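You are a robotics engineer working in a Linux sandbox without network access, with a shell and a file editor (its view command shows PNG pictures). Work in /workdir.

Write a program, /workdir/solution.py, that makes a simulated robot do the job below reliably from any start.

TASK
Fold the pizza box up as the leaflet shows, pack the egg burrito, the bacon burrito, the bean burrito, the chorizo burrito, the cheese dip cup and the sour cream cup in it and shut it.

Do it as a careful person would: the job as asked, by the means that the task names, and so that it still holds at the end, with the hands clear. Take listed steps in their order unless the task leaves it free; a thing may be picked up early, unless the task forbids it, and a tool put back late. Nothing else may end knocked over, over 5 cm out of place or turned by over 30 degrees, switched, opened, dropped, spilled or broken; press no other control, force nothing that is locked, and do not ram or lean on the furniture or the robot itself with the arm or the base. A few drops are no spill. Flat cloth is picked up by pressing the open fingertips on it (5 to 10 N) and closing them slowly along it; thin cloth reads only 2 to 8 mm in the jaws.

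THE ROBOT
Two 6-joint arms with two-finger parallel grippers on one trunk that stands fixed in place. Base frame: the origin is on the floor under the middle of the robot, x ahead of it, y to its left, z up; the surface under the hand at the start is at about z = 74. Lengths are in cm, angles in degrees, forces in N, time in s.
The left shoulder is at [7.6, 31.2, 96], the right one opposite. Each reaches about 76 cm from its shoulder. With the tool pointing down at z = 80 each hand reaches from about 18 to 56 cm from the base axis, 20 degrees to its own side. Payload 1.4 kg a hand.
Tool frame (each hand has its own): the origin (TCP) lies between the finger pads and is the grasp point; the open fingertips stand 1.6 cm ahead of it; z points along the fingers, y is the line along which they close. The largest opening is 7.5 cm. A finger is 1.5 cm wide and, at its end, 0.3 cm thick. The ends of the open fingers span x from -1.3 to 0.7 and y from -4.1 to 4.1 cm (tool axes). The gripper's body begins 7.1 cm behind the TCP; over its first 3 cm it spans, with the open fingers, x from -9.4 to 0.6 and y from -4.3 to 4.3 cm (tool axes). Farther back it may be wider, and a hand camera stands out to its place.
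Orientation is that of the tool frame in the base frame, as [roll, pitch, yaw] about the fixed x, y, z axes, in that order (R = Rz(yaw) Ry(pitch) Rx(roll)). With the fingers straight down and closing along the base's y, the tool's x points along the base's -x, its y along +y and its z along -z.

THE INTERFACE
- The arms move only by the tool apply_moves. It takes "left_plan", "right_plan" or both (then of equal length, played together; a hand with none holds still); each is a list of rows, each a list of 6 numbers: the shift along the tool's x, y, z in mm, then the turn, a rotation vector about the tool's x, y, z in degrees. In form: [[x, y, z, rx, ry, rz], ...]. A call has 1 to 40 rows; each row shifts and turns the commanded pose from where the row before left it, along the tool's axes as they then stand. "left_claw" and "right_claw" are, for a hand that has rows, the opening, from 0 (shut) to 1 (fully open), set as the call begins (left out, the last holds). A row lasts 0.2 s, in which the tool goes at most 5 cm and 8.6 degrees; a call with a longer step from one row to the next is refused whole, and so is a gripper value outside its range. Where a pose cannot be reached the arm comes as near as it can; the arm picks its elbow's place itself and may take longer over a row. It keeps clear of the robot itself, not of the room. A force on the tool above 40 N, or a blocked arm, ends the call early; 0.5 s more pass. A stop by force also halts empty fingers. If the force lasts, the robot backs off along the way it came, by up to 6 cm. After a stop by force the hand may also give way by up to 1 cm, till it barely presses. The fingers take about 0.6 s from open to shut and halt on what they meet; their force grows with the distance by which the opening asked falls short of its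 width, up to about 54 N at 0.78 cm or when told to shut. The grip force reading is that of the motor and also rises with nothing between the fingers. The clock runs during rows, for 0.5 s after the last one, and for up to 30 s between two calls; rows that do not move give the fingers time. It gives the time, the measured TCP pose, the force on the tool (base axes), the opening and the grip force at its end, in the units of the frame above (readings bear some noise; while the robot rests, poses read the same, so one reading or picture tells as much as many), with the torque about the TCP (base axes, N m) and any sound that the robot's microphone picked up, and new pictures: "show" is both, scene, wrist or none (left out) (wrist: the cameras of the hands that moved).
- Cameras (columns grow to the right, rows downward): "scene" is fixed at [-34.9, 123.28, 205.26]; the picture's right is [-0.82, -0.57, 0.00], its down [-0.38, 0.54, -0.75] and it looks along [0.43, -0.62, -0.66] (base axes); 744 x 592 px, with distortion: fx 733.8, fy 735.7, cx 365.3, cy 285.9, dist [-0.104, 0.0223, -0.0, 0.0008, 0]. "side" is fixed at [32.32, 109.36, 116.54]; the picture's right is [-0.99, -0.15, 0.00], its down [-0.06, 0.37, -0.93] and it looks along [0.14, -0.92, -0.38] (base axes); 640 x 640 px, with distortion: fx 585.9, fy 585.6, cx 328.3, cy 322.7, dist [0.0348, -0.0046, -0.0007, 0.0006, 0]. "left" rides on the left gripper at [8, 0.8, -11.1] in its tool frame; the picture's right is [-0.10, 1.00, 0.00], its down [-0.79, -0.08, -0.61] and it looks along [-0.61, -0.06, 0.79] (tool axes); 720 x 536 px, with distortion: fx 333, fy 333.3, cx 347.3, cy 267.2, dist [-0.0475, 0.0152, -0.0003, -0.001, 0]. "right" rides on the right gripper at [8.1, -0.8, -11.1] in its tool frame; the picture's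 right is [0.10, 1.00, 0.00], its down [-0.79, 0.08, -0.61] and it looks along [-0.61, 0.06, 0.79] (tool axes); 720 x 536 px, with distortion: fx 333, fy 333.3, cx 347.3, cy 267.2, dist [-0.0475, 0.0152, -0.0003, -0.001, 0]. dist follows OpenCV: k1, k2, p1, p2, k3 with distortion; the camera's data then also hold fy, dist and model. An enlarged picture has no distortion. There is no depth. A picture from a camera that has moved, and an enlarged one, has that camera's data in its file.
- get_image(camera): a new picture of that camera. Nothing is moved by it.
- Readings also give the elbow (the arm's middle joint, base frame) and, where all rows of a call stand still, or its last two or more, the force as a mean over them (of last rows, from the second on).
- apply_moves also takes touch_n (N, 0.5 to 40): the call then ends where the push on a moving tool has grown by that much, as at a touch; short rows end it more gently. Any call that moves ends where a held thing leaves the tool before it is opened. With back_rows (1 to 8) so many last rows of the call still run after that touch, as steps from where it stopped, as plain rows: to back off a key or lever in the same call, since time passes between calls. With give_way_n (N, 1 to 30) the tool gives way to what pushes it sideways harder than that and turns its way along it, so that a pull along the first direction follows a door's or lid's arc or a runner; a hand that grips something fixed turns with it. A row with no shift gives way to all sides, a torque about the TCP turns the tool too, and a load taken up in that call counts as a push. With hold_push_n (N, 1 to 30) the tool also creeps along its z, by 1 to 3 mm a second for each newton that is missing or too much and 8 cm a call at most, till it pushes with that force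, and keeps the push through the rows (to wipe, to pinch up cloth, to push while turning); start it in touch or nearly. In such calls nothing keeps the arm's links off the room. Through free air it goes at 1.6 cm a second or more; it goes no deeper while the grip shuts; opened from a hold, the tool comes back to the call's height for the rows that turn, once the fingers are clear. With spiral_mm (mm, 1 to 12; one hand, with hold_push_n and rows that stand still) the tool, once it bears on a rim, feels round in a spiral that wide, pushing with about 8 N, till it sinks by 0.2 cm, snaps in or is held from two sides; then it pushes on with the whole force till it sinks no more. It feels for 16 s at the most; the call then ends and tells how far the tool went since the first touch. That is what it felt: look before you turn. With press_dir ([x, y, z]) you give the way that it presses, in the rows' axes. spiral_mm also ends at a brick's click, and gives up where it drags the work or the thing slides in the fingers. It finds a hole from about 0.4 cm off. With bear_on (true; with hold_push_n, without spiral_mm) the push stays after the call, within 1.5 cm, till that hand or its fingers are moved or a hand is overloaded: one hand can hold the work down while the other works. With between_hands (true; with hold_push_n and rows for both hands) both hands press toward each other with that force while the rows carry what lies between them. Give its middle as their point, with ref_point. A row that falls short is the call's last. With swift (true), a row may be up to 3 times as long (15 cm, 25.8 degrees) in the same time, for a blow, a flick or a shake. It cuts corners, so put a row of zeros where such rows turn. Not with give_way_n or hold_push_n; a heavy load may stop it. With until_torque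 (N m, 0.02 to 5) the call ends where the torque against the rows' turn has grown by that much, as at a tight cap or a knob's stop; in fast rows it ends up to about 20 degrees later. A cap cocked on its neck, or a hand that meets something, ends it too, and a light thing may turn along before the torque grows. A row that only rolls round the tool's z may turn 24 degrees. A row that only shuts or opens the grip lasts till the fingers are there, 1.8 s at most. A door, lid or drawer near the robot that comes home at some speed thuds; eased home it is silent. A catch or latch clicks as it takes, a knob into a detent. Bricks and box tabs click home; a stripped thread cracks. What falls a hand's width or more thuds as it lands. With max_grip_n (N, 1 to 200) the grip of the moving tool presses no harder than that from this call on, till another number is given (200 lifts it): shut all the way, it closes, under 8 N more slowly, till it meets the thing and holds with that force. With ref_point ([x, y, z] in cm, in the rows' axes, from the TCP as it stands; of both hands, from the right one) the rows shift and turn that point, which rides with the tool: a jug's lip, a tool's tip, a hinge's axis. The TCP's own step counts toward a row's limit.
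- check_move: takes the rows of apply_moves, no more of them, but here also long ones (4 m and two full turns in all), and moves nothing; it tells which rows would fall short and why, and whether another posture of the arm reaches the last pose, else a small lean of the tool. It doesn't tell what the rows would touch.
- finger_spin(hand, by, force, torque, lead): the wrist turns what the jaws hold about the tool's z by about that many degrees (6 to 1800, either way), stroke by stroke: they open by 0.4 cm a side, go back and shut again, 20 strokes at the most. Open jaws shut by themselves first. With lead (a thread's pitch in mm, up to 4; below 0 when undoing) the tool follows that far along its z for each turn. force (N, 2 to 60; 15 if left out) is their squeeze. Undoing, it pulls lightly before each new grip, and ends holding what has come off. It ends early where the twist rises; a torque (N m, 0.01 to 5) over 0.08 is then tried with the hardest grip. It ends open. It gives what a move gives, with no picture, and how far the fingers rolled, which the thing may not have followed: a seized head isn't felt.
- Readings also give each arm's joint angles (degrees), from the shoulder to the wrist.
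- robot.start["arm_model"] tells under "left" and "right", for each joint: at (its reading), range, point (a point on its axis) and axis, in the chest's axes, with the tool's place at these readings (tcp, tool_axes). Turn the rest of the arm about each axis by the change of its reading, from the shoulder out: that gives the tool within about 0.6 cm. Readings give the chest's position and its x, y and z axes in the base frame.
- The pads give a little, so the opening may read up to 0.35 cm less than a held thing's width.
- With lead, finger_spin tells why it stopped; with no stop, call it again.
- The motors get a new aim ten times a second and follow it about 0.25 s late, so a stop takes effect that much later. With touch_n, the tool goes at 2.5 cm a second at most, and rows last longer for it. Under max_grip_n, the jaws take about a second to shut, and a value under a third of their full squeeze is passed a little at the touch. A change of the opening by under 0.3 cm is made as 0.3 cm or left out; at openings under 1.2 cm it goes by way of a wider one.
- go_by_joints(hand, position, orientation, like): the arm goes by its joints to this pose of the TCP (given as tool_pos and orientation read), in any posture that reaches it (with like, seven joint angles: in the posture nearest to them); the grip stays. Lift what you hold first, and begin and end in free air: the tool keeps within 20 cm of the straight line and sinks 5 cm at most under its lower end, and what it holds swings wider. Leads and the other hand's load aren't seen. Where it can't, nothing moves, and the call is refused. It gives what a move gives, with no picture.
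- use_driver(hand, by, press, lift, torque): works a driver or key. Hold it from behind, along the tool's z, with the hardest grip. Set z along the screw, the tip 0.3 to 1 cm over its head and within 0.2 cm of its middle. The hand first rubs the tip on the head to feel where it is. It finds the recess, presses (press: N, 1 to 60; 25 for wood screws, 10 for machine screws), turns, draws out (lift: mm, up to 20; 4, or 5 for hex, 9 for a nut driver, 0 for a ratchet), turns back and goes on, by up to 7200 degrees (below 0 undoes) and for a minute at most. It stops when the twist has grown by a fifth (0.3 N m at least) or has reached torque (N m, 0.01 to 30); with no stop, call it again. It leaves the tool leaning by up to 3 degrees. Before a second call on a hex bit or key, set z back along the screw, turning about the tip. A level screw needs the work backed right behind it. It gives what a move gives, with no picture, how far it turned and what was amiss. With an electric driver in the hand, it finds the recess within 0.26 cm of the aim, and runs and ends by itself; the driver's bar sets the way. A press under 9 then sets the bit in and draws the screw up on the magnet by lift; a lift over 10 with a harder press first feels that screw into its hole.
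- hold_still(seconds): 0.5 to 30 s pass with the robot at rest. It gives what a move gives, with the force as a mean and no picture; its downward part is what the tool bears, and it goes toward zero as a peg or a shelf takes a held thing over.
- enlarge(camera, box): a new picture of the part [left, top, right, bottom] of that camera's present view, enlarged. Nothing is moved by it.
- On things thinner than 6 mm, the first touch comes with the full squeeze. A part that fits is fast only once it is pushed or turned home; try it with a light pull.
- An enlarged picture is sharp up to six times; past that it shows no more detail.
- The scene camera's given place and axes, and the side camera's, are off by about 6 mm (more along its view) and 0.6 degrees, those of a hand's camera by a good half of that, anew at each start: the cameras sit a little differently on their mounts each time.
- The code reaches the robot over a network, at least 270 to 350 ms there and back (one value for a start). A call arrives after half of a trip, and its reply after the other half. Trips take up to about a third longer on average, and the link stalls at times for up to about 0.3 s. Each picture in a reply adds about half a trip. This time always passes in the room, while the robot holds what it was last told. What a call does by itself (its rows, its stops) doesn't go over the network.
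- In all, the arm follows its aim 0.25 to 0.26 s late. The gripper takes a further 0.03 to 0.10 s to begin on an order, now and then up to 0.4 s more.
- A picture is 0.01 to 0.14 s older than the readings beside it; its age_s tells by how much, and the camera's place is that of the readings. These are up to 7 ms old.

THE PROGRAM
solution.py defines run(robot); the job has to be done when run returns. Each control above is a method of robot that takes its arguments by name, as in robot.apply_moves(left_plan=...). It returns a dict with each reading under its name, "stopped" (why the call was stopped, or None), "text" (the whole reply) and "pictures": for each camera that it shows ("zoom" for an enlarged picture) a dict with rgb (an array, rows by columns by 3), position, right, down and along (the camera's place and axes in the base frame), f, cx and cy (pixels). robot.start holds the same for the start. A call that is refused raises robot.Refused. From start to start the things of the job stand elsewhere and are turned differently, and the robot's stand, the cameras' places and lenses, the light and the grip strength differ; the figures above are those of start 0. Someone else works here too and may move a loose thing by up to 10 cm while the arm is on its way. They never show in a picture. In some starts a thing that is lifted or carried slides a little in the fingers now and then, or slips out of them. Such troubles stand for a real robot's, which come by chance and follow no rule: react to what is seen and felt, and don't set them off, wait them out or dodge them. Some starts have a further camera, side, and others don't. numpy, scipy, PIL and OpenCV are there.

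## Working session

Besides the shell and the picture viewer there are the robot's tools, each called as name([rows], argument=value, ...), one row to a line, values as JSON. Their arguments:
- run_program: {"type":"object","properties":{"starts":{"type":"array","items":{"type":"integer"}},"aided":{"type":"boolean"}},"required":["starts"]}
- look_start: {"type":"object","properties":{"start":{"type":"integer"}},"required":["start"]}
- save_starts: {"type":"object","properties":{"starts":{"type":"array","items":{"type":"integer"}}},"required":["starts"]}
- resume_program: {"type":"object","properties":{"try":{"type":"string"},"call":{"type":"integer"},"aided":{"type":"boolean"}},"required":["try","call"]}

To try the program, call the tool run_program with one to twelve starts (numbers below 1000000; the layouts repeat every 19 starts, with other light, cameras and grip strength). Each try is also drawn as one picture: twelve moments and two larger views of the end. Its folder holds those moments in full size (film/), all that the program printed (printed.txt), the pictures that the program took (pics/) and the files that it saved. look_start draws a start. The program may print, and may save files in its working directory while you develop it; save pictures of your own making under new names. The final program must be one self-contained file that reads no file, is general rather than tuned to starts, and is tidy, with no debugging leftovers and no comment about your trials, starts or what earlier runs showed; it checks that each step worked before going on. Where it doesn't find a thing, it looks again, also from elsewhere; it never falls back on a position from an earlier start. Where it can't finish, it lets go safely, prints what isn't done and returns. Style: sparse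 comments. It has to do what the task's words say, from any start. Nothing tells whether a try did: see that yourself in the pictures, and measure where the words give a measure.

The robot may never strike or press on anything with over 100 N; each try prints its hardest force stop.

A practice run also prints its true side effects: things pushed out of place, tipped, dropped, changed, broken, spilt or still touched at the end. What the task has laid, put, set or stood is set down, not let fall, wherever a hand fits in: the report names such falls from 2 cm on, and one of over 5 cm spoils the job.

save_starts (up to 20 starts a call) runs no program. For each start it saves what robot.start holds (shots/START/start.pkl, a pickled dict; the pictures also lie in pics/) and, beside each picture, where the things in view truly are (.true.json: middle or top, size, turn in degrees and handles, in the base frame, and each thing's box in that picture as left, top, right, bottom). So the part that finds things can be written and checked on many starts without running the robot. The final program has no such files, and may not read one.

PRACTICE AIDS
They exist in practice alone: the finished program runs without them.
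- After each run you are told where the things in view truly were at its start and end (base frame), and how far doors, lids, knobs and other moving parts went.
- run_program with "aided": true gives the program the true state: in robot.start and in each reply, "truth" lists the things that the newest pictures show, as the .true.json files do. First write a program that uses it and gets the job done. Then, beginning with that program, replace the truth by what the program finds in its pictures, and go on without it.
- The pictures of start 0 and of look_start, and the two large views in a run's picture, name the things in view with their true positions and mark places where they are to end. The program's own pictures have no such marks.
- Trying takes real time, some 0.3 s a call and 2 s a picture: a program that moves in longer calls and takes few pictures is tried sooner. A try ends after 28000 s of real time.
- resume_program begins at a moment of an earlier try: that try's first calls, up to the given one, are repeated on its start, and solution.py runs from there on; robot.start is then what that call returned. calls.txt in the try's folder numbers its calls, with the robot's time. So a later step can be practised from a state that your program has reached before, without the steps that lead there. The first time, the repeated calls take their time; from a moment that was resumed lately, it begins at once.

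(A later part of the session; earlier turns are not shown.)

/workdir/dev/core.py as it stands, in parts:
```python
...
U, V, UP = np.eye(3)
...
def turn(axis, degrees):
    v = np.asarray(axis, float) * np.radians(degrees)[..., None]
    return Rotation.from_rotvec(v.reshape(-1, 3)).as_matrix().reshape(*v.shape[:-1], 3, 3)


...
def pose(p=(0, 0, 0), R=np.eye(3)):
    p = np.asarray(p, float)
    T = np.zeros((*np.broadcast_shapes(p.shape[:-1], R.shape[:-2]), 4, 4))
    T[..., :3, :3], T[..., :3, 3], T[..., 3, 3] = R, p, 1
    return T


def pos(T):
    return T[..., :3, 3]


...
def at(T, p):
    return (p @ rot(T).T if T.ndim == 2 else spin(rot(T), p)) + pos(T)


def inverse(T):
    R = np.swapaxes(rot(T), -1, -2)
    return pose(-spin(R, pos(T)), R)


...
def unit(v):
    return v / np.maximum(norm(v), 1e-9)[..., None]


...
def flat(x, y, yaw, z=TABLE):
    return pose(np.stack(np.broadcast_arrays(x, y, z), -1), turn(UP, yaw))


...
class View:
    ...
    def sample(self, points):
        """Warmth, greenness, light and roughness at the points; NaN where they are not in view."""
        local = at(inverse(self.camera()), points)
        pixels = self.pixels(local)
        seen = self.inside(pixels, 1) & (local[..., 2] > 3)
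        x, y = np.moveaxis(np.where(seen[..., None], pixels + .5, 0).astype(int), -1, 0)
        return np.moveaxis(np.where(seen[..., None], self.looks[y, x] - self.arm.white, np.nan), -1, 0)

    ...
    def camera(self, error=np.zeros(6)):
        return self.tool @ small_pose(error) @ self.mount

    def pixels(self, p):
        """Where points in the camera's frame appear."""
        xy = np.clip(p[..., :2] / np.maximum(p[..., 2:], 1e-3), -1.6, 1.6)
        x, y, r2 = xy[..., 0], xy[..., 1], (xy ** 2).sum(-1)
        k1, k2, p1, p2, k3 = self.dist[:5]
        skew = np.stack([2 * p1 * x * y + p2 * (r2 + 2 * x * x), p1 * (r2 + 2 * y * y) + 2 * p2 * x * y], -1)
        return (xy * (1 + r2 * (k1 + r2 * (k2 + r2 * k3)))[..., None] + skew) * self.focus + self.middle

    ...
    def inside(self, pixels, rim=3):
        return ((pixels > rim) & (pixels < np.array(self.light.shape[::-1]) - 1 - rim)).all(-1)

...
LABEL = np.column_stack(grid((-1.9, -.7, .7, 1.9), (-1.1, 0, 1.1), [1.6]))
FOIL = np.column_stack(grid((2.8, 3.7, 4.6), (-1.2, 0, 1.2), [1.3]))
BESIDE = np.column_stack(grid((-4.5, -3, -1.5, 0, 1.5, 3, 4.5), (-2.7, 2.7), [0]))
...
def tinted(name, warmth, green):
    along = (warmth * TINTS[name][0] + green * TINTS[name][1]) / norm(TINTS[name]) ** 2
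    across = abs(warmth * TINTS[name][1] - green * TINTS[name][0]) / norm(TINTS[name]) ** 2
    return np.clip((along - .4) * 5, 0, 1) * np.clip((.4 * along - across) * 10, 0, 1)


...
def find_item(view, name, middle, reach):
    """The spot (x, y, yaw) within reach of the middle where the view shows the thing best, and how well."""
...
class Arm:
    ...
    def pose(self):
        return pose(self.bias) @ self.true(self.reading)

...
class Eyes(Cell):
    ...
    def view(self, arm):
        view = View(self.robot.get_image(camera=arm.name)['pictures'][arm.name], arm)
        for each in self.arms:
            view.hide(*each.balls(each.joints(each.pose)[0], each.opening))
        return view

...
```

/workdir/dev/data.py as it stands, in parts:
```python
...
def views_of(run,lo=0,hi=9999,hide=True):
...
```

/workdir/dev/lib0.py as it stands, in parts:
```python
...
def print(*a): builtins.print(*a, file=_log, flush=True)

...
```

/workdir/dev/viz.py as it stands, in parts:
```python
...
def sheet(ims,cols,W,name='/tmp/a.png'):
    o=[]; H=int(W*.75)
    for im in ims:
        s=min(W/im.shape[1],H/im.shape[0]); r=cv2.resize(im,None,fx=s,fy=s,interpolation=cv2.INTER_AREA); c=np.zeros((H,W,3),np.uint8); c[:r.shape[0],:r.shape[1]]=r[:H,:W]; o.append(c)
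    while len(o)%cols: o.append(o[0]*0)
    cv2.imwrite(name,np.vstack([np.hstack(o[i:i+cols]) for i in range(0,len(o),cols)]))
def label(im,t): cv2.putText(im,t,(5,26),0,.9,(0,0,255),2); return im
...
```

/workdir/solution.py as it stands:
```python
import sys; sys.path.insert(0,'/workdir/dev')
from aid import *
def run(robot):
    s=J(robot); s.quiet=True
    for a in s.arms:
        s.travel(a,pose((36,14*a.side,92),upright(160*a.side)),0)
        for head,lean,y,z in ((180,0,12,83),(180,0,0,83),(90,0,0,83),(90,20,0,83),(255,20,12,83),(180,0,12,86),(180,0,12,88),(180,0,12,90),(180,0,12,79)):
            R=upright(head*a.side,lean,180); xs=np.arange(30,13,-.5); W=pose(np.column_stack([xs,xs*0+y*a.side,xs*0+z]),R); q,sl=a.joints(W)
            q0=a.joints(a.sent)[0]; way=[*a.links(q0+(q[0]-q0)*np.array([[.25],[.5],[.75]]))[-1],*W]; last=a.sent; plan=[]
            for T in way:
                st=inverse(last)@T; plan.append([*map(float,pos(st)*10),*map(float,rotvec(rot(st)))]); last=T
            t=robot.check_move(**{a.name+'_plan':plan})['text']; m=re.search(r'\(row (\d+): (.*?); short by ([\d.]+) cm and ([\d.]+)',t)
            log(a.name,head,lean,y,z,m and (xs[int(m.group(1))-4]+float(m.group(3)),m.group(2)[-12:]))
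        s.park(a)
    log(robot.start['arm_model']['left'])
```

View /tmp/a.png

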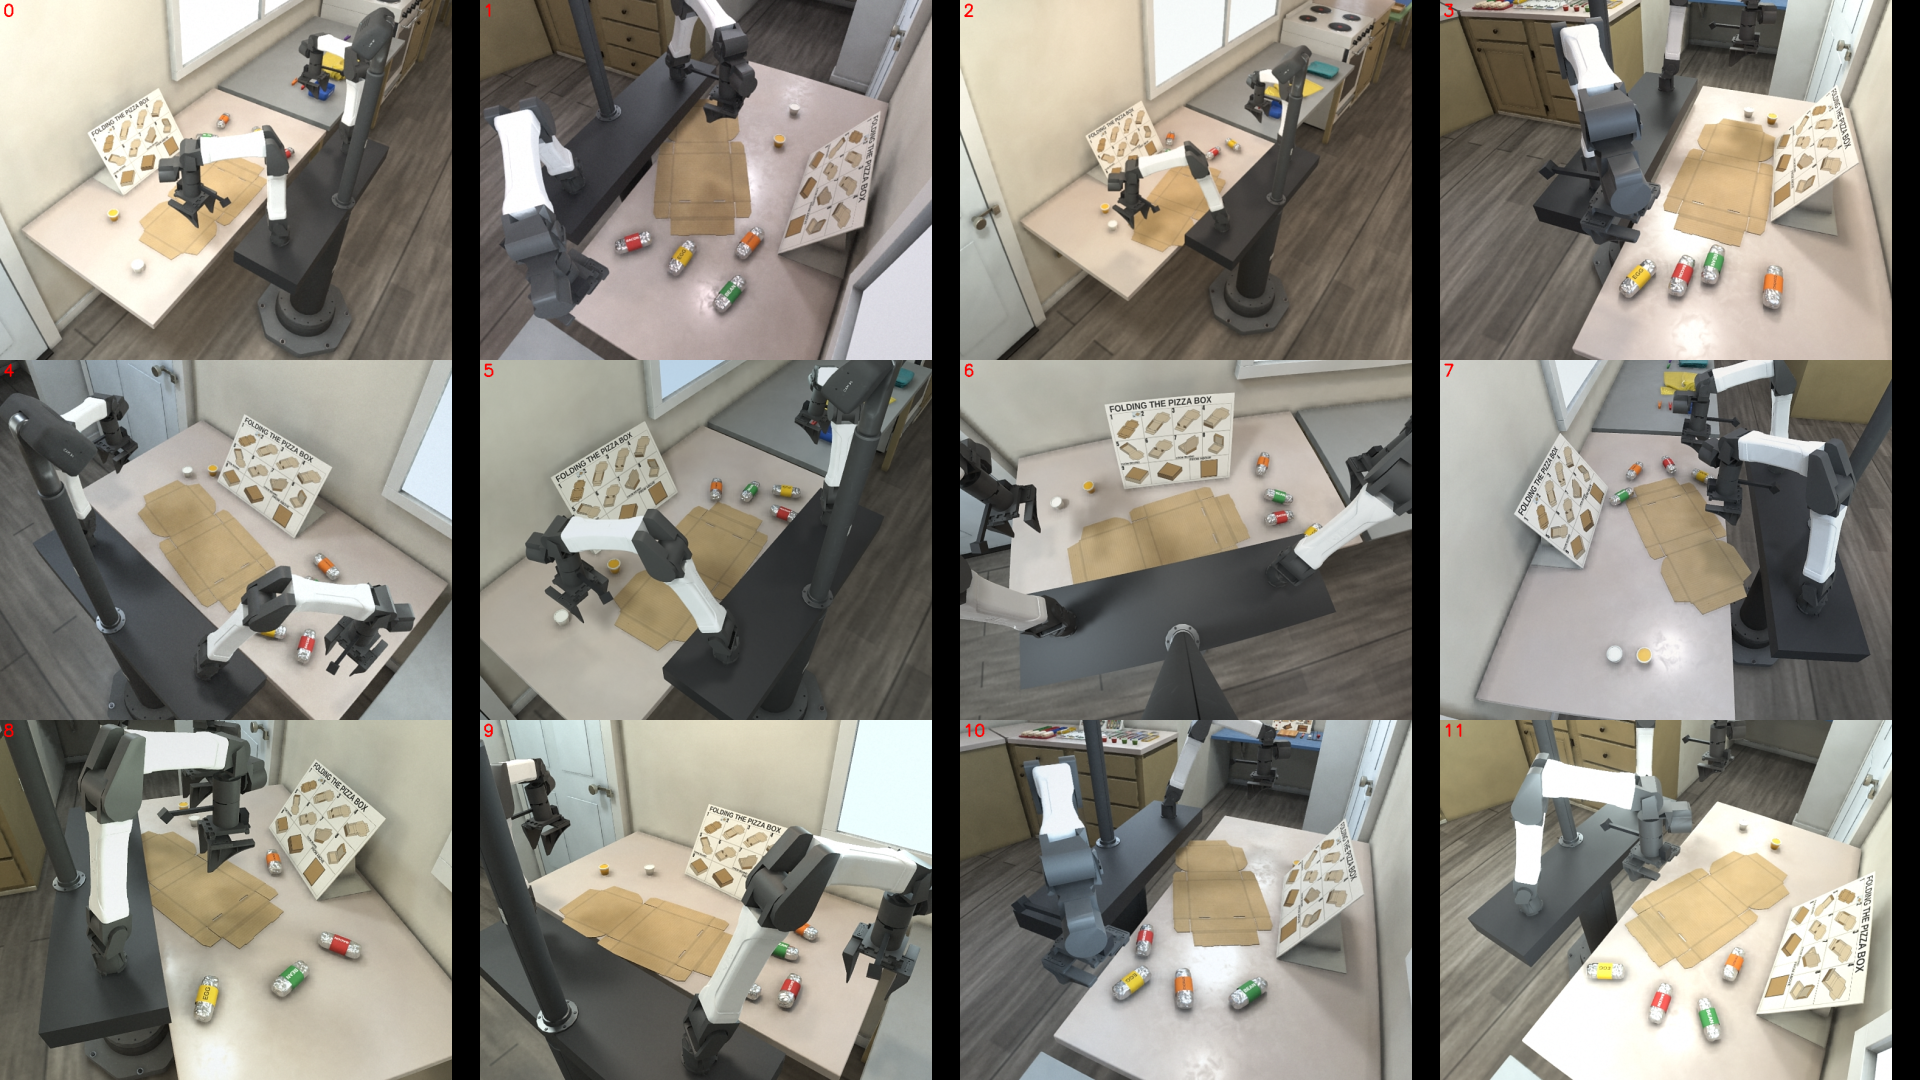

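```bash
cd /workdir; sed -n 186,246p dev/ops.py; cat runs/057*/solution.py | tail -32; tail -25 runs/057*/log.txt | cut -c1-200; cat dev/lab.py
```

```text
def upright(b,g,G,RG,a=12,N=12):
    W,B=b.box(); su=np.sign((G-W(0,0))@B[:,0]); T=rotv(-B[:,1]*su*a); O=G-up*3.2
    b.go(**{g:[bear(g,O+T@(G-O),T@RG,N)]},tag='upright')
def front_over(b,h,G,RG):
    W,B=b.box(); v=B[:,1]; ax=B[:,0]; C=h[0]+'c'; g=other(h); su=np.sign((G-W(0,0))@ax)
    def at(y,z): return W(0,-10.65+y,z)
    def arc(a,r=4.6): return at(.3+r*np.sin(np.radians(a)),5.8+r*np.cos(np.radians(a)))
    def nrm(a): return v*np.cos(np.radians(a))-up*np.sin(np.radians(a))
    def Rof(t,sg,l): return rotv(ax*t)@frame(-up,y=v*sg)@Ry(l)
    sg,l=max(((sg,l) for sg in (1,-1) for l in (-20,-10,0,10,20)),key=lambda c:min(8,*(margin(h,at(y,z),Rof(t,*c)) for y,z,t in ((-12,9,15),(2,9,15),(0,3,0))))-abs(c[1])*.1)
    def pose(P,F,t=15,w=6.6,n=3): return tip(h,P,Rof(t,sg,l),F,n,off=(0,sg*w/2,1.6))
    def look(): b.pic(h); b.pic('side'); b.angles()
    travel(b,h,*pose(at(-9,7.5),(0,0,0))[:2],z=90,**{C:6.6/7.5})
    b.go(**{h:[pose(at(-6,9),v*1),pose(at(-3,10),v*2),pose(arc(-8),v*3)]},tag='stop'); look()
    upright(b,g,G,RG)
    b.go(**{h:[pose(arc(a),nrm(a)*4.5) for a in (15,35,55,75)]},tag='over'); look()
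    p,R=b.meas(g); b.go(**{g:[(p,R,4)]}); b.go(**{g:[(p,R,2),*rise(g,p,R,85)],g[0]+'c':.45},max_grip_n=200,tag='leave'); look()
    G,RG=grip_wall(b,g,[(W(-su*10.6,vv,3.3),-B[:,0]*su,.8) for vv in (5,8)],[(at(0,3),Rof(0,sg,l)),b.meas(h)]); look()
    upright(b,g,G,RG); look()
    for part,w in (((90,105),6.6),((120,135),5.8),((150,),4.5)):
        b.go(**{h:[pose(arc(a),nrm(a)*5,15-(a-90)*.15,w) for a in part],C:w/7.5},tag='over'); look()
    R=Rof(0,sg,l)
    b.go(**{h:[(at(.35,3.4),R,8)],C:0},max_grip_n=40,tag='squeeze'); look()
    b.go(**{h:[(*loaded(h,at(.35,3.4),R,-up*10),6)]},tag='down'); look()
    b.go(**{h:[(at(.35,3.4),R,3),(at(.35,10),R,5)],C:.6},max_grip_n=200,tag='off'); look()
def flat_path(b,h,su,vv=-6):
    W,B=b.box(); d=-B[:,0]*su; o=[]
    pts=[(-3.6,4.2,0,0),(-1.5,4.2,.5,0),(.6,4.3,2,0),(2.4,3.8,3,-2),(3.6,2.6,2,-4),(4.1,1.4,1,-5),(4.2,.5,0,-7)]
    for az in range(0,360,45):
        for t in (0,10,20):
            for r in range(0,360,45):
                if t==0 and az: continue
                R=lean(az,t,r); P=[W(su*10.15,vv,z)+d*y for y,z,*_ in pts]
                m=min(margin(h,*tcp(x,R)) for x in (P[0],P[-1])); g=min(pair(h,tcp(x,R),b.meas(other(h))) for x in (P[0],P[3],P[-1]))
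                o.append((min(m,10)*.3+min(g,6)+R[:,2]@d*4+abs(R[:,0]@d)-t*.03,R,P))
    sc,R,P=max(o,key=lambda t:t[0])
    return [tip(h,x,R,d*fy+up*fz,3) for x,(_,_,fy,fz) in zip(P,pts)]
def flatten(b,h,su,wait=0):
    way=flat_path(b,h,su)
    travel(b,h,*way[0][:2],z=85,**{h[0]+'c':0})
    b.go(**{h:way[1:]},tag='flat'); b.pic(h); b.angles()
    if wait: b.r.hold_still(seconds=wait)
    b.go(**{h:[(*x[:2],1) for x in way[-2::-1]]},tag='back'); b.pic(h); b.angles()
def seat_plan(b,h):
    W,B=b.box(); g=other(h); v=B[:,1]; ax=B[:,0]; o=[]
    for su in (1,-1):
      for ur,ul in ((5,-6),(7.5,-6),(7.5,-8)):
        for sg in (1,-1):
          for l in (-30,-15,0,15,30):
            R=frame(-up,y=v*sg)@Ry(l); p=W(su*ur,-10.3,3.); m=margin(h,p,R)
            if m<2: continue
            for sx in (1,-1):
              for t in (0,12,24,36):
                for t2 in (0,15,30):
                  Q=rotv(-ax*t2)@rotv(-v*su*t)@frame(-up,x=v*sx); P=W(su*ul,-10.1,5.9); q,_=tcp(P,Q,(-.3,0,1.6)); m2=margin(g,q,Q)
                  if m2<2: continue
                  qc,Qc,k=bearable(g,q,Q,-up*22,P); gp=min(pair(h,(p,R),x) for x in ((q,Q),(qc,Qc)))
                  o.append((min(m,m2,8)*.3+3*min(gp,1.5)+k*10-abs(l)*.03-t*.04-t2*.05+ul*.1,p,R,P,Q,(su,ur,ul,sg,l,sx,t,t2,round(gp,1),k)))
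    r=max(o,key=lambda t:t[0]); print('seat',r[-1]); return r[1:5]

def hold_front(b,h,u=0):
import sys; sys.path.insert(0,'/workdir/dev')
from ops import *
def run(robot):
    FROM.append('050'); b=Bot(robot); b.pic('scene'); W,B=b.box(); h='right'; g='left'; v=B[:,1]
    def look(): b.pic(h); b.angles(1)
    p,R,P,Q=seat_plan(b,h)
    b.go(right=[(*b.meas(h),3)],rc=3.5/7.5,max_grip_n=200); b.go(right=[(*b.meas(h),2)])
    b.go(right=[(p+v*.9,R,10)]); look()
    b.go(right=[(p,R,8)],rc=.75/7.5,tag='light'); look()
    b.go(right=[(p,R,3)],tag='light'); look()
    b.go(left=[(*b.meas(g),4)]); b.go(left=[(*b.meas(g),2),*rise(g,*b.meas(g),88)],lc=.5,max_grip_n=200); look()
    W,B=b.box(); p,R,P,Q=seat_plan(b,h)
    travel(b,g,*tcp(P+up*3+B[:,0]*2,Q),lc=0)
    b.go(left=[tcp(P+up*1.5,Q,(-.3,0,1.6))]); b.pic(g); b.pic('side')
    for N in (3,8,14,20):
        b.go(left=[(*bearable(g,*tcp(P,Q,(-.3,0,1.6)),-up*N,P)[:2],6)],tag='top'); look()
    b.pic(g); b.pic('side')
    b.go(right=[(p,R,6)],rc=2/7.5,tag='open'); look()
    release(b,g); look()
    p,R=b.meas(h)
    b.go(right=[(p,R,3)],rc=.6,max_grip_n=200); b.go(right=rise(h,p,R,84),tag='off'); look()
#8 light r p=[ 33.8 -13.   77.5] err=[0.5 0.9 0.5] F=[-0.1 -1.4 -1.2] w=0.92 g=9.0
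    iw=111.0 fw=90.3 wt=69.1 rs=91.5 rfe=89.6 ls=88.3 lfe=89.8 [36.5, -1.9, 74.2] 16.0 0
#10  l p=[44.   8.4 77.7] err=[-0.  -0.1  0.6] F=[ 2.  -0.8 -4.4] w=0.54 g=55.1
#11  l p=[44.2  8.3 88.1] err=[ 0.2 -0.1  0.1] F=[-1.   0.6 -0.5] w=3.74 g=0.2
    iw=110.7 fw=90.1 wt=69.3 rs=88.3 rfe=89.7 ls=88.3 lfe=89.7 [36.3, -1.9, 74.2] 16.0 0
seat (-1, 7.5, -6, 1, -15, 1, 12, 30, np.float64(1.0), np.float64(0.95))
#13  l p=[46.6 -8.7 84.2] err=[-0.2 -0.1 -0.1] F=[-2.6  1.8 -2.8] w=0.0 g=37.4
#14  l p=[45.2 -9.  82.5] err=[ 0.3 -0.2 -0.1] F=[-1.9  1.4  0.3] w=0.0 g=37.2
#17 top l p=[44.9 -8.7 81.4] err=[ 0.5 -0.7  1.8] F=[-1.   0.  -3.6] w=0.0 g=37.0
    iw=109.2 fw=90.0 wt=70.9 rs=88.4 rfe=89.6 ls=88.4 lfe=89.6 [36.3, -1.9, 74.2] 16.0 0
#19 top l p=[44.9 -8.7 81.2] err=[ 1.4 -2.   4. ] F=[-0.9  0.  -8.3] w=0.0 g=37.2
    iw=109.1 fw=89.9 wt=71.0 rs=88.4 rfe=89.6 ls=88.4 lfe=89.6 [36.2, -1.9, 74.2] 16.0 0
#21 top l p=[44.8 -8.6 81.1] err=[ 2.7 -3.7  6.6] F=[ -0.8   0.  -14. ] w=0.0 g=36.3
    iw=107.7 fw=89.9 wt=72.4 rs=88.4 rfe=89.6 ls=88.4 lfe=89.6 [36.2, -1.9, 74.1] 16.0 0
#23 top l p=[44.8 -8.5 80.9] err=[ 4.  -5.5  8.8] F=[ -0.4  -0.1 -19.2] w=0.0 g=37.2
    iw=101.1 fw=90.0 wt=79.2 rs=88.8 rfe=89.6 ls=88.8 lfe=89.6 [36.2, -1.9, 74.2] 16.0 0
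#27 open r p=[ 31.3 -13.6  76.8] err=[-0.6  0.3 -0.2] F=[ 0.8 -1.1  1.2] w=2.04 g=0.1
    iw=98.6 fw=89.9 wt=80.6 rs=88.8 rfe=89.6 ls=88.8 lfe=89.6 [36.2, -1.9, 74.2] 16.0 0
   gap -0.5 arms -0.5 at #29 release row 0 [array([42., -4., 74.])]
#29 release l p=[44.6 -9.  84.1] err=[-0.2 -0.5  0.1] F=[-0.5  1.2  0.1] w=0.0 g=36.8
    iw=98.5 fw=89.6 wt=80.7 rs=88.8 rfe=89.6 ls=88.8 lfe=89.6 [36.2, -2.0, 74.2] 16.0 0
#31  r p=[ 30.8 -13.2  76.7] err=[-0.5  0.4 -0.1] F=[ 1.2 -2.2  0.6] w=4.52 g=0.0
   gap -1.1 arms -1.1 at #32 off row 1 [array([ 33., -14.,  82.])]
#32 off r p=[ 32.5 -13.2  83.8] err=[-0.5  0.4 -0.2] F=[ 0.9 -1.7  1.4] w=4.52 g=0.0
    iw=98.5 fw=89.6 wt=80.7 rs=88.8 rfe=89.6 ls=88.8 lfe=89.6 [36.2, -2.0, 74.2] 16.0 0
"""offline planning helper"""
import sys; sys.path.insert(0,'/workdir/dev')
from core import *
np.set_printoptions(suppress=True,precision=1,linewidth=200)
class Off(Packer):
    def __init__(s,place,up=(),**angles):
        s.left,s.right=s.arms=Arm('left'),Arm('right'); s.items={}; s.leaflet=None; s.angles=np.zeros(len(NAMES)); s.random=np.random.default_rng(0)
        s.place=np.array([place[0],place[1],74,0,0,place[2]],float)
        for a in s.arms: a.aim=a.reading=pose((27,46*a.side,100),DOWN)
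        for n in up: s.expect(n,90)
        for n,a in angles.items(): s.expect(n.replace('_',' '),a)
    def why(s,arm,way,opening=0,skip=()):
        q,slack=arm.joints(way); m,r=arm.balls(q,opening)
        print('q',q[[0,len(q)//2,-1]].round().tolist()); print('slack',slack); print('bar',block_gap(m,r,CROSSBAR)); print('table',(m[...,4:,2]-r[4:]).min(-1)-74)
        for n,b in zip([n for n in NAMES if n not in skip],s.panel_blocks(skip)):
            g=block_gap(m[...,FINGER_BALLS:,:],r[FINGER_BALLS:],b)
            if g.min()<1: print(n,g)
TRAY=('far side','near side','far front ear','near front ear','front','top','inner','far back ear','near back ear')
def leaf(x,y,a): return (flat(x,y,a)@pose(R=turn(V,-60))@pose((15.5,0,0)),np.array([15.5,21.3,.3]))
```

```bash
cd /workdir; dev/lg 071_start1 '' 'STEP|LOOK|PRINT|TXT|STOP|GAVE|lock_front|push_top' | cut -c1-190 | tail -42; dev/lg 071_start4 235:330 'STEP|LOOK|PRINT|TXT|STOP|GAVE|press|choose' | cut -c1-190
```

```text
STEP clearing the table #112 t=323 cpu=89
STEP clearing the table #131 t=366 cpu=92
STEP raising the side walls #145 t=399 cpu=94
#148 LOOK l (110, 22) [33.8 -2.1 28.8] b=[0. 0. -0.2] | TRUE [33.6 -1.6 28. ] t0
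#181 LOOK l (81, 26) [32.3 -2.8 27.7] b=[0. 0. -0.1] fs=72 | TRUE [31.8 -2.5 28. ] t0 fs=72
STEP raising the side walls #181 t=465 cpu=96
#183 LOOK l (120, 23) [32.4 -3. 28.5] b=[-0. 0. -0.1] fs=72 | TRUE [31.8 -2.5 28. ] t0 fs=72
#191 LOOK l (182, 19) [38.3 0.2 10.2] b=[-0. -0. -0.3] fs=73 | TRUE [38.1 0.2 10. ] t0 fs=72
#193 LOOK l (128, 4) [38.3 -0.1 10.8] b=[-0. 0. -0.2] fs=72 | TRUE [38.1 0.2 10. ] t0 fs=72
 TXT 225 ['stopped in row 12 (left hand): the held thing left the tool; the commanded pose is now the measured one']
#236 LOOK l (137, 12) [38.1 0.7 10.9] b=[0. -0. -0.2] fs=71 ns=76 | TRUE [38. 0.7 11. ] t0 fs=71 ns=76
STEP moving the box #236 t=563 cpu=98
#238 LOOK l (112, 18) [38.3 0.7 11.3] b=[-0. 0. -0.1] fs=71 ns=76 | TRUE [38. 0.7 11. ] t0 fs=71 ns=76
#246 LOOK l (174, 15) [37.8 0.5 0.5] b=[0. -0. -0.1] fs=72 ns=75 | TRUE [37.4 0.4 0. ] t0 fs=71 ns=76
STEP squaring the side walls #246 t=582 cpu=99
PRINT squaring the side walls: the right hand has no room
#249 LOOK r (141, 21) [37.8 0.4 0.2] b=[-0. -0. -0.4] fs=74 ns=76 | TRUE [37.4 0.4 0. ] t0 fs=71 ns=76
STEP squaring the side walls #249 t=600 cpu=103
PRINT squaring the side walls: the right hand has no room
#252 LOOK r (147, 20) [37.9 0.4 0.2] b=[-0. 0. -0.4] fs=74 ns=76 | TRUE [37.4 0.4 0. ] t0 fs=71 ns=76
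STEP folding the front ears #252 t=615 cpu=107
#257 LOOK r (65, 16) [37.4 0.4 0.8] b=[0. -0. 0.1] fs=73 ns=76 | TRUE [37.4 0.4 0. ] t0 ns=76
#274 LOOK r (90, 29) [37.4 0.2 0.7] b=[-0. 0. -0.] fs=73 ns=76 nfe=90 | TRUE [37.5 0.4 0. ] t0 ns=68 nfe=83
#276 LOOK r (45, 14) [37.7 -0.1 0.1] b=[-0. 0. -0.] fs=71 ns=76 nfe=90 | TRUE [37.5 0.4 0. ] t0 fs=71
#295 LOOK r (91, 19) [37.8 0.2 0.1] b=[-0. -0. -0.1] fs=67 ns=76 ffe=82 nfe=90 | TRUE [37.5 0.4 0. ] t0 fs=66 ffe=79
STEP raising the front wall #297 t=700 cpu=112
#300 LOOK l (101, 12) [37.3 0.5 0.4] b=[0. -0. -0.3] fs=66 ns=73 ffe=82 nfe=90 | TRUE [37.5 0.4 0. ] t0 fs=66 ns=68 nfe=83
#304 LOOK r (201, 12) [37.1 0.6 -0. ] b=[0. -0. -0.] fs=67 ns=73 ffe=82 nfe=90 | TRUE [36.7 0.4 0. ] t0 ns=88 ffe=78 nfe=83
#312 LOOK r (132, 13) [37. 0.3 0.6] b=[0. 0. -0.] fs=67 ns=73 ffe=80 nfe=90 front=44 inner=2 | TRUE [36.5 0.5 0. ] t0 ns=88 ffe=79 nfe=84 front=44
STEP locking the front wall #315 t=744 cpu=113
#318 LOOK l (95, 22) [36.9 -0.3 0.7] b=[0. 0. -0.1] fs=68 ns=74 ffe=80 nfe=90 front=44 inner=2 | TRUE [36.5 0.5 0. ] t0 fs=66 ns=77 nfe=83 front=44
#321 lock_front<logged l tip=[-11.1 4.7 0.9] F=[-1.2 0.5 -6.4] w=0.22 g=50
#323 LOOK r (109, 4) [36.4 0.7 0.5] b=[0. -0.1 -0. ] fs=67 ns=74 ffe=80 nfe=90 front=43 inner=2 | TRUE [35.9 0.5 0. ] t0 ns=88 ffe=78 nfe=85 front=43
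#324 lock_front<logged r tip=[7.4 -9.2 6. ] F=[-0.2 1.6 -12.5] w=6.59 g=0
#325 lock_front<logged r tip=[7.4 -8.8 5.9] F=[0.7 -1. -17.4] w=5.62 g=1
#326 lock_front<logged r tip=[7.5 -8.6 5.9] F=[0.8 -2.8 -18.4] w=4.77 g=12
#327 lock_front<logged r tip=[7.5 -8.6 5.7] F=[0.8 -0.1 -14.6] w=3.92 g=23
#328 lock_front<logged r tip=[7.6 -9.3 6.1] F=[0.6 1.2 -16. ] w=0.89 g=3
#329 lift_off<lock_front l tip=[-10.5 3.9 1. ] F=[-0.5 0.1 -1. ] w=0.22 g=50
#331 lift_off<lock_front l tip=[-10.6 3.8 6.2] F=[-1.6 1. 3. ] w=4.00 g=0
PRINT locking the front wall: the left hand has no room
#341 LOOK r (136, 14) [36. 1.5 5.5] b=[0. -0. 0.1] fs=68 ns=74 ffe=84 nfe=87 front=90 top=81 inner=90 | TRUE [35.6 5. 5. ] t0 fs=72 ns=76 ffe=79 nfe=83 front=52 top=47 inner=5
== 071_start4
 TXT 259 ['stopped in row 2 (right hand): the force on the tool passed its limit at 40 N (the readings are from after the stop); the commanded pose is now the measured one']
#260 wedge [fs=28 ns=73]<side_wall r tip=[14.6 -2.5 2.7] F=[0. 0. 0.] w=5.28 g=0 STOP
 TXT 263 ['stopped in row 6 (right hand): the arm was blocked; the commanded pose is now the measured one']
#264 wedge [fs=18 ns=73]<side_wall r tip=[16.4 -2.5 1.1] F=[0. 0. 0.] w=0.00 g=41 STOP
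#271 LOOK r (167, 12) [39.6 -5. 8.7] b=[0. 0. -0.2] fs=15 ns=73 | TRUE [39.7 -3.5 11. ] t0 fs=15 ns=73
STEP raising the side walls #271 t=580 cpu=69
 choose wedge_plan l -39.1 z=[0.03, -0.5, -0.86] x=[-0.16, 0.85, -0.5]
 choose wedge_plan r -75.3 z=[-0.12, 0.49, -0.86] x=[-0.1, 0.86, 0.5]
 choose wall_way l 1.3 z=[0.0, 0.0, -1.0] x=[-0.15, 0.99, 0.0]
 choose wall_way r 1.3 z=[0.0, 0.0, -1.0] x=[0.15, -0.99, 0.0]
#274 LOOK l (106, 12) [40.3 -5.5 8.6] b=[-0. 0. -0.3] fs=14 ns=73 | TRUE [39.7 -3.5 11. ] t0 fs=15 ns=73
#282 LOOK l (132, 27) [34.6 -3. -1.3] b=[0. -0.1 -0.4] fs=13 ns=73 | TRUE [33.9 -1.6 1. ] t0 fs=16 ns=74
 choose wedge_plan l -2.0 z=[-0.06, -0.17, -0.98] x=[-0.01, -0.98, 0.17]
 choose wedge_plan r -0.2 z=[-0.05, 0.0, -1.0] x=[0.02, 1.0, 0.0]
#285 LOOK r (111, 1) [33.8 -2.9 -1.4] b=[0. -0. -0.1] fs=13 ns=73 | TRUE [33.9 -1.6 1. ] t0 fs=16
 TXT 304 ['stopped in row 9 (right hand): the force on the tool passed its limit at 40 N (the readings are from after the stop); the commanded pose is now the measured one']
#305 wedge [fs=22 ns=73]<side_wall r tip=[8.9 -9.3 0.3] F=[0. 0. 0.] w=6.16 g=0 STOP
 TXT 310 ['stopped in row 4 (right hand): the held thing left the tool; the commanded pose is now the measured one']
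#319 LOOK r (106, 11) [33.3 -3.1 -2.4] b=[0. 0. -0.] fs=75 ns=73 | TRUE [33.4 -1.7 0. ] t0 fs=76 ns=73
STEP moving the box #319 t=676 cpu=72
 choose wall_way l 2.1 z=[-0.01, -0.24, -0.97] x=[0.04, 0.97, -0.24]
 choose wall_way r 2.1 z=[0.01, 0.36, -0.93] x=[-0.04, -0.93, -0.36]
#322 LOOK l (135, 23) [33.9 -3.3 -2.5] b=[-0. 0. -0.3] fs=76 ns=73 | TRUE [33.4 -1.7 0. ] t0 fs=76 ns=73
#330 LOOK l (162, 18) [36.5 0.1 -3.2] b=[0.1 -0. -0.4] fs=77 ns=73 | TRUE [35.8 1.6 -1. ] t0 fs=76 ns=73
STEP squaring the side walls #330 t=704 cpu=73
 choose sweep_way l 1.9 z=[-0.34, 0.0, -0.94] x=[0.0, 1.0, -0.0]
 choose sweep_way l 3.0 z=[0.3, -0.17, -0.94] x=[-0.93, -0.28, -0.24]
 choose sweep_way r 2.1 z=[-0.34, 0.0, -0.94] x=[-0.0, -1.0, 0.0]
 choose sweep_way r 3.1 z=[0.17, 0.3, -0.94] x=[-0.96, 0.27, -0.09]
 choose press l 1.8 z=[0.0, 0.0, -1.0] x=[-1.0, 0.0, 0.0]
```

```bash
cd /workdir; dev/py - <<'EOF'
from data import *
ims=[]
for run,lo,hi,name in (('071_start2',40,106,'bean burrito'),('071_start5',86,90,'sour cream cup'),('071_start5',50,53,'sour cream cup')):
    for v,d in views_of(run,lo,hi):
        k=d['known'].get(name)
        if k is None: continue
        px=v.pixels(at(inverse(v.camera()),np.array([*k[:2],77.])))
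        if not v.inside(px): continue
        spot,like=find_item(v,name,k,12)
        im=d['bgr'].copy(); im[np.isnan(v.looks[...,0].astype(np.float32))]//=2
        cv2.circle(im,tuple(int(x) for x in v.pixels(at(inverse(v.camera()),np.array([*spot[:2],77.])))),5,(255,0,255),2)
        print(run,d['n'],k,spot,round(like,2),d['items'].get(name))
        if d['n'] in (42,44,50,94,95,99,104,88,53): ims.append(label(im,f"{d['n']} {like:.2f}"))
sheet(ims,3,600)
EOF
```

```text
071_start2 40 [ 63.01 -10.52 127.21] [ 63.51  -9.   145.2 ] 0.43 [ 63.4  -6.7 169. ]
071_start2 42 [ 63.01 -10.52 127.21] [ 64.24  -8.66 148.8 ] 0.3 [ 63.4  -6.7 169. ]
071_start2 44 [ 63.01 -10.52 127.21] [ 63.31  -8.49 157.5 ] 0.37 [ 63.4  -6.7 169. ]
071_start2 46 [ 63.01 -10.52 127.21] [ 64.46  -8.67 158.7 ] 0.34 [ 63.4  -6.7 169. ]
071_start2 48 [ 63.01 -10.52 127.21] [ 63.68  -8.87 171.  ] 0.34 [ 63.4  -6.7 169. ]
071_start2 50 [ 63.01 -10.52 127.21] [ 64.12  -8.65 165.  ] 0.66 [ 63.4  -6.7 169. ]
071_start2 95 [ 64.35  -8.12 171.7 ] [ 62.4   -9.35 129.6 ] 0.08 [ 63.4  -6.7 169. ]
071_start2 97 [ 64.35  -8.12 171.7 ] [ 64.41  -8.44 166.  ] 0.53 [ 63.4  -6.7 169. ]
071_start2 99 [ 64.35  -8.12 171.7 ] [ 64.11  -9.07 169.2 ] 0.71 [ 63.4  -6.7 169. ]
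071_start2 102 [ 64.13  -9.06 170.4 ] [ 62.29  -6.   127.54] 0.14 [ 63.4  -6.7 169. ]
071_start2 104 [ 64.13  -9.06 170.4 ] [ 62.95  -8.83 146.1 ] 0.18 [ 63.4  -6.7 169. ]
071_start2 106 [ 64.13  -9.06 170.4 ] [ 63.07  -8.58 162.6 ] 0.37 [ 63.4  -6.7 169. ]
071_start5 88 [53.29 48.81  0.  ] [53.11 48.43  0.  ] 0.8 [54.5 46.3 77. ]
071_start5 51 [53.39 48.66  0.  ] [52.91 49.    0.  ] 0.42 [54.5 46.3 77. ]
071_start5 53 [53.39 48.66  0.  ] [53.32 48.82  0.  ] 0.98 [54.5 46.3 77. ]
```

View /tmp/a.png

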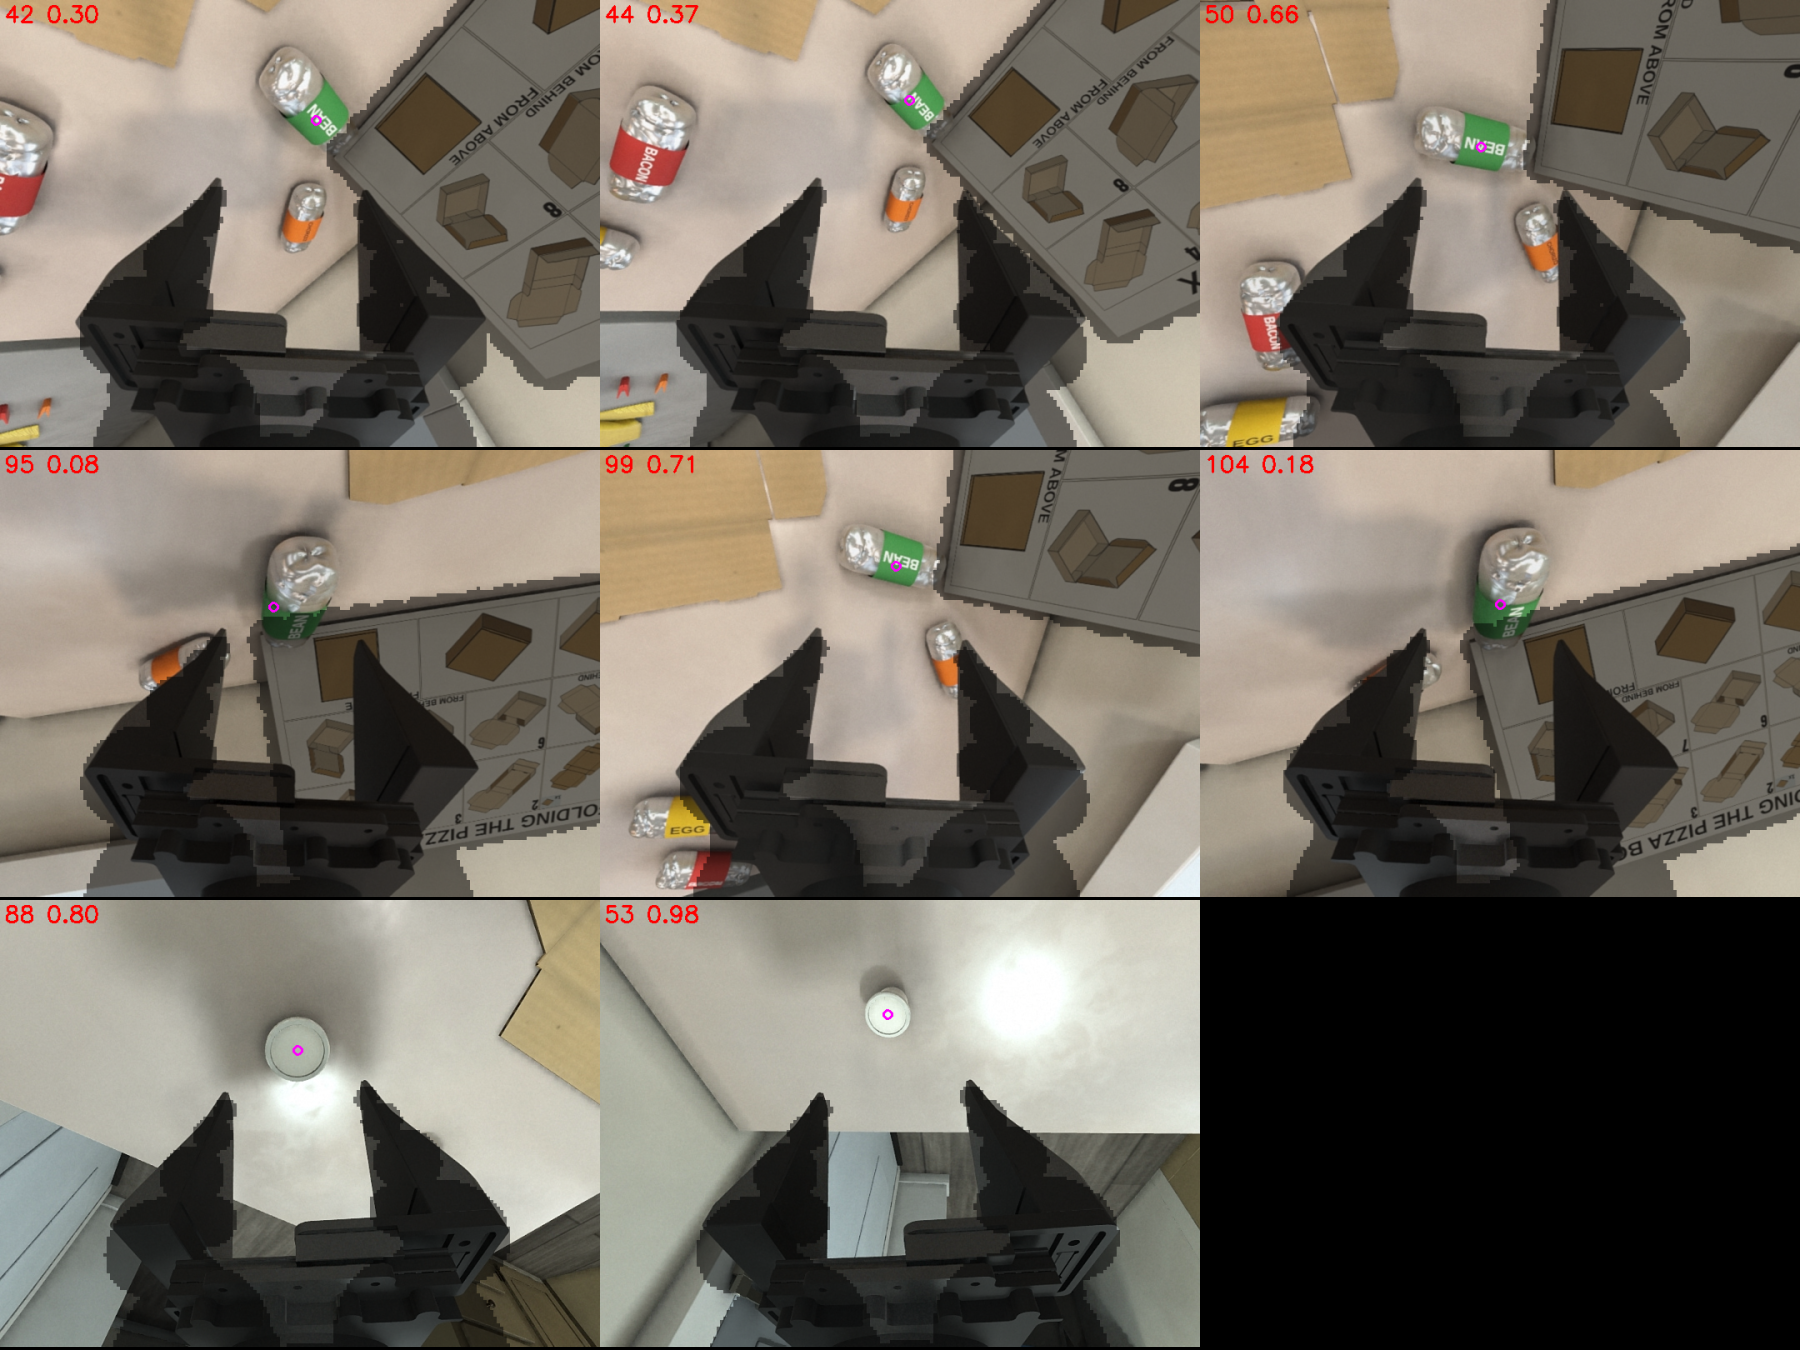

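```bash
cd /workdir; dev/lg 071_start5 86:123 'CONFIRM|PRINT' | cut -c1-200; dev/py - <<'EOF'
from data import *
import core
def likeness2(view,name,T,verbose=False):
    eye = at(inverse(T), pos(view.camera())) - UP * 1.8
    T = T @ pose(UP * 1.8, turn(U, -np.degrees(np.arctan2(eye[..., 1], eye[..., 2]))))
    label, beside, *ends = (view.sample(at(T, points)) for points in (LABEL, BESIDE, FOIL, FOIL * [-1, 1, 1]))
    parts = [tinted(name, *label[:2]), 1 - np.maximum(np.clip(beside[3] / .05, 0, 1), tinted(name, *beside[:2])) * .5]
    parts += [np.maximum(np.clip(foil[3] / .025, 0, 1) * (abs(foil[0]) < .3) * (abs(foil[1]) < .3), np.clip((side*unit(eye)[...,0]-.45)*4,0,.8)) for foil,side in zip(ends,(-1,1))]
    counts = [np.maximum(np.isfinite(part).sum(-1), .8 * part.shape[-1]) for part in parts]
    P=[np.maximum(np.nansum(part, -1) / count, 0) for part, count in zip(parts, counts)]
    if verbose: print('   ',np.round(np.ravel(P),2),np.round(unit(eye).ravel(),2))
    return np.prod(P, 0)
old=core.likeness
for v,d in views_of('071_start2',40,106,hide=False):
    name='bean burrito';k=d['known'].get(name)
    if not v.inside(v.pixels(at(inverse(v.camera()),np.array([*k[:2],77.])))): continue
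    core.likeness=old; a=find_item(v,name,k,12); core.likeness=likeness2; b=find_item(v,name,k,12)
    print(d['n'],a[0],round(a[1],2),b[0],round(b[1],2),end=''); likeness2(v,name,flat(*b[0])[None,None],True)
EOF
```

```text
== 071_start5
#100 CONFIRM sour cream cup False [53.2 47.9 0. ] [53.2 47.9 0. ] | TRUE [59. 50.1 84. ]
#118 CONFIRM sour cream cup True [57.7 52.7 0. ] [58.1 52.4 0. ] | TRUE [59. 50.1 84. ]
PRINT clearing the table: the sour cream cup slipped
40 [ 63.48  -9.3  165.78] 0.65 [ 63.48  -9.3  165.78] 0.65    [0.92 0.71 1.   1.  ] [0.61 0.45 0.65]
42 [ 64.22  -8.7  163.5 ] 0.72 [ 64.22  -8.7  163.5 ] 0.72    [1.   0.75 0.98 0.98] [ 0.62 -0.    0.79]
44 [ 64.54  -8.02 174.7 ] 0.72 [ 64.54  -8.02 174.7 ] 0.72    [0.91 0.78 1.   0.99] [ 0.59 -0.07  0.81]
46 [ 64.59  -8.11 170.4 ] 0.72 [ 64.59  -8.11 170.4 ] 0.72    [0.98 0.76 0.94 0.99] [ 0.62 -0.04  0.78]
48 [ 64.56  -8.11 174.9 ] 0.7 [ 64.56  -8.11 174.9 ] 0.7    [0.89 0.79 1.   1.  ] [ 0.59 -0.08  0.8 ]
50 [ 64.23  -8.12 171.  ] 0.81 [ 64.23  -8.12 171.  ] 0.81    [0.98 0.82 1.   1.  ] [ 0.37 -0.1   0.92]
95 [ 63.77  -8.48 168.  ] 0.39 [ 63.2  -8.7 171.9] 0.53    [0.74 0.76 1.   0.93] [0.85 0.12 0.51]
97 [ 64.45  -8.47 167.42] 0.77 [ 64.45  -8.47 167.42] 0.77    [1.   0.82 0.95 0.98] [ 0.49 -0.22  0.84]
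99 [ 64.17  -9.07 168.6 ] 0.73 [ 64.17  -9.07 168.6 ] 0.73    [0.96 0.77 1.   0.97] [ 0.39 -0.01  0.92]
102 [64.89 -7.18 -6.3 ] 0.4 [ 63.55  -6.94 168.  ] 0.46    [0.69 0.71 1.   0.94] [ 0.84 -0.21  0.51]
104 [64.01 -9.16  1.2 ] 0.53 [63.98 -9.05  0.2 ] 0.59    [0.81 0.75 0.98 1.  ] [-0.82 -0.09  0.56]
106 [ 64.26  -8.76 167.1 ] 0.74 [ 64.26  -8.76 167.1 ] 0.74    [0.96 0.79 0.95 0.99] [0.53 0.08 0.85]
```

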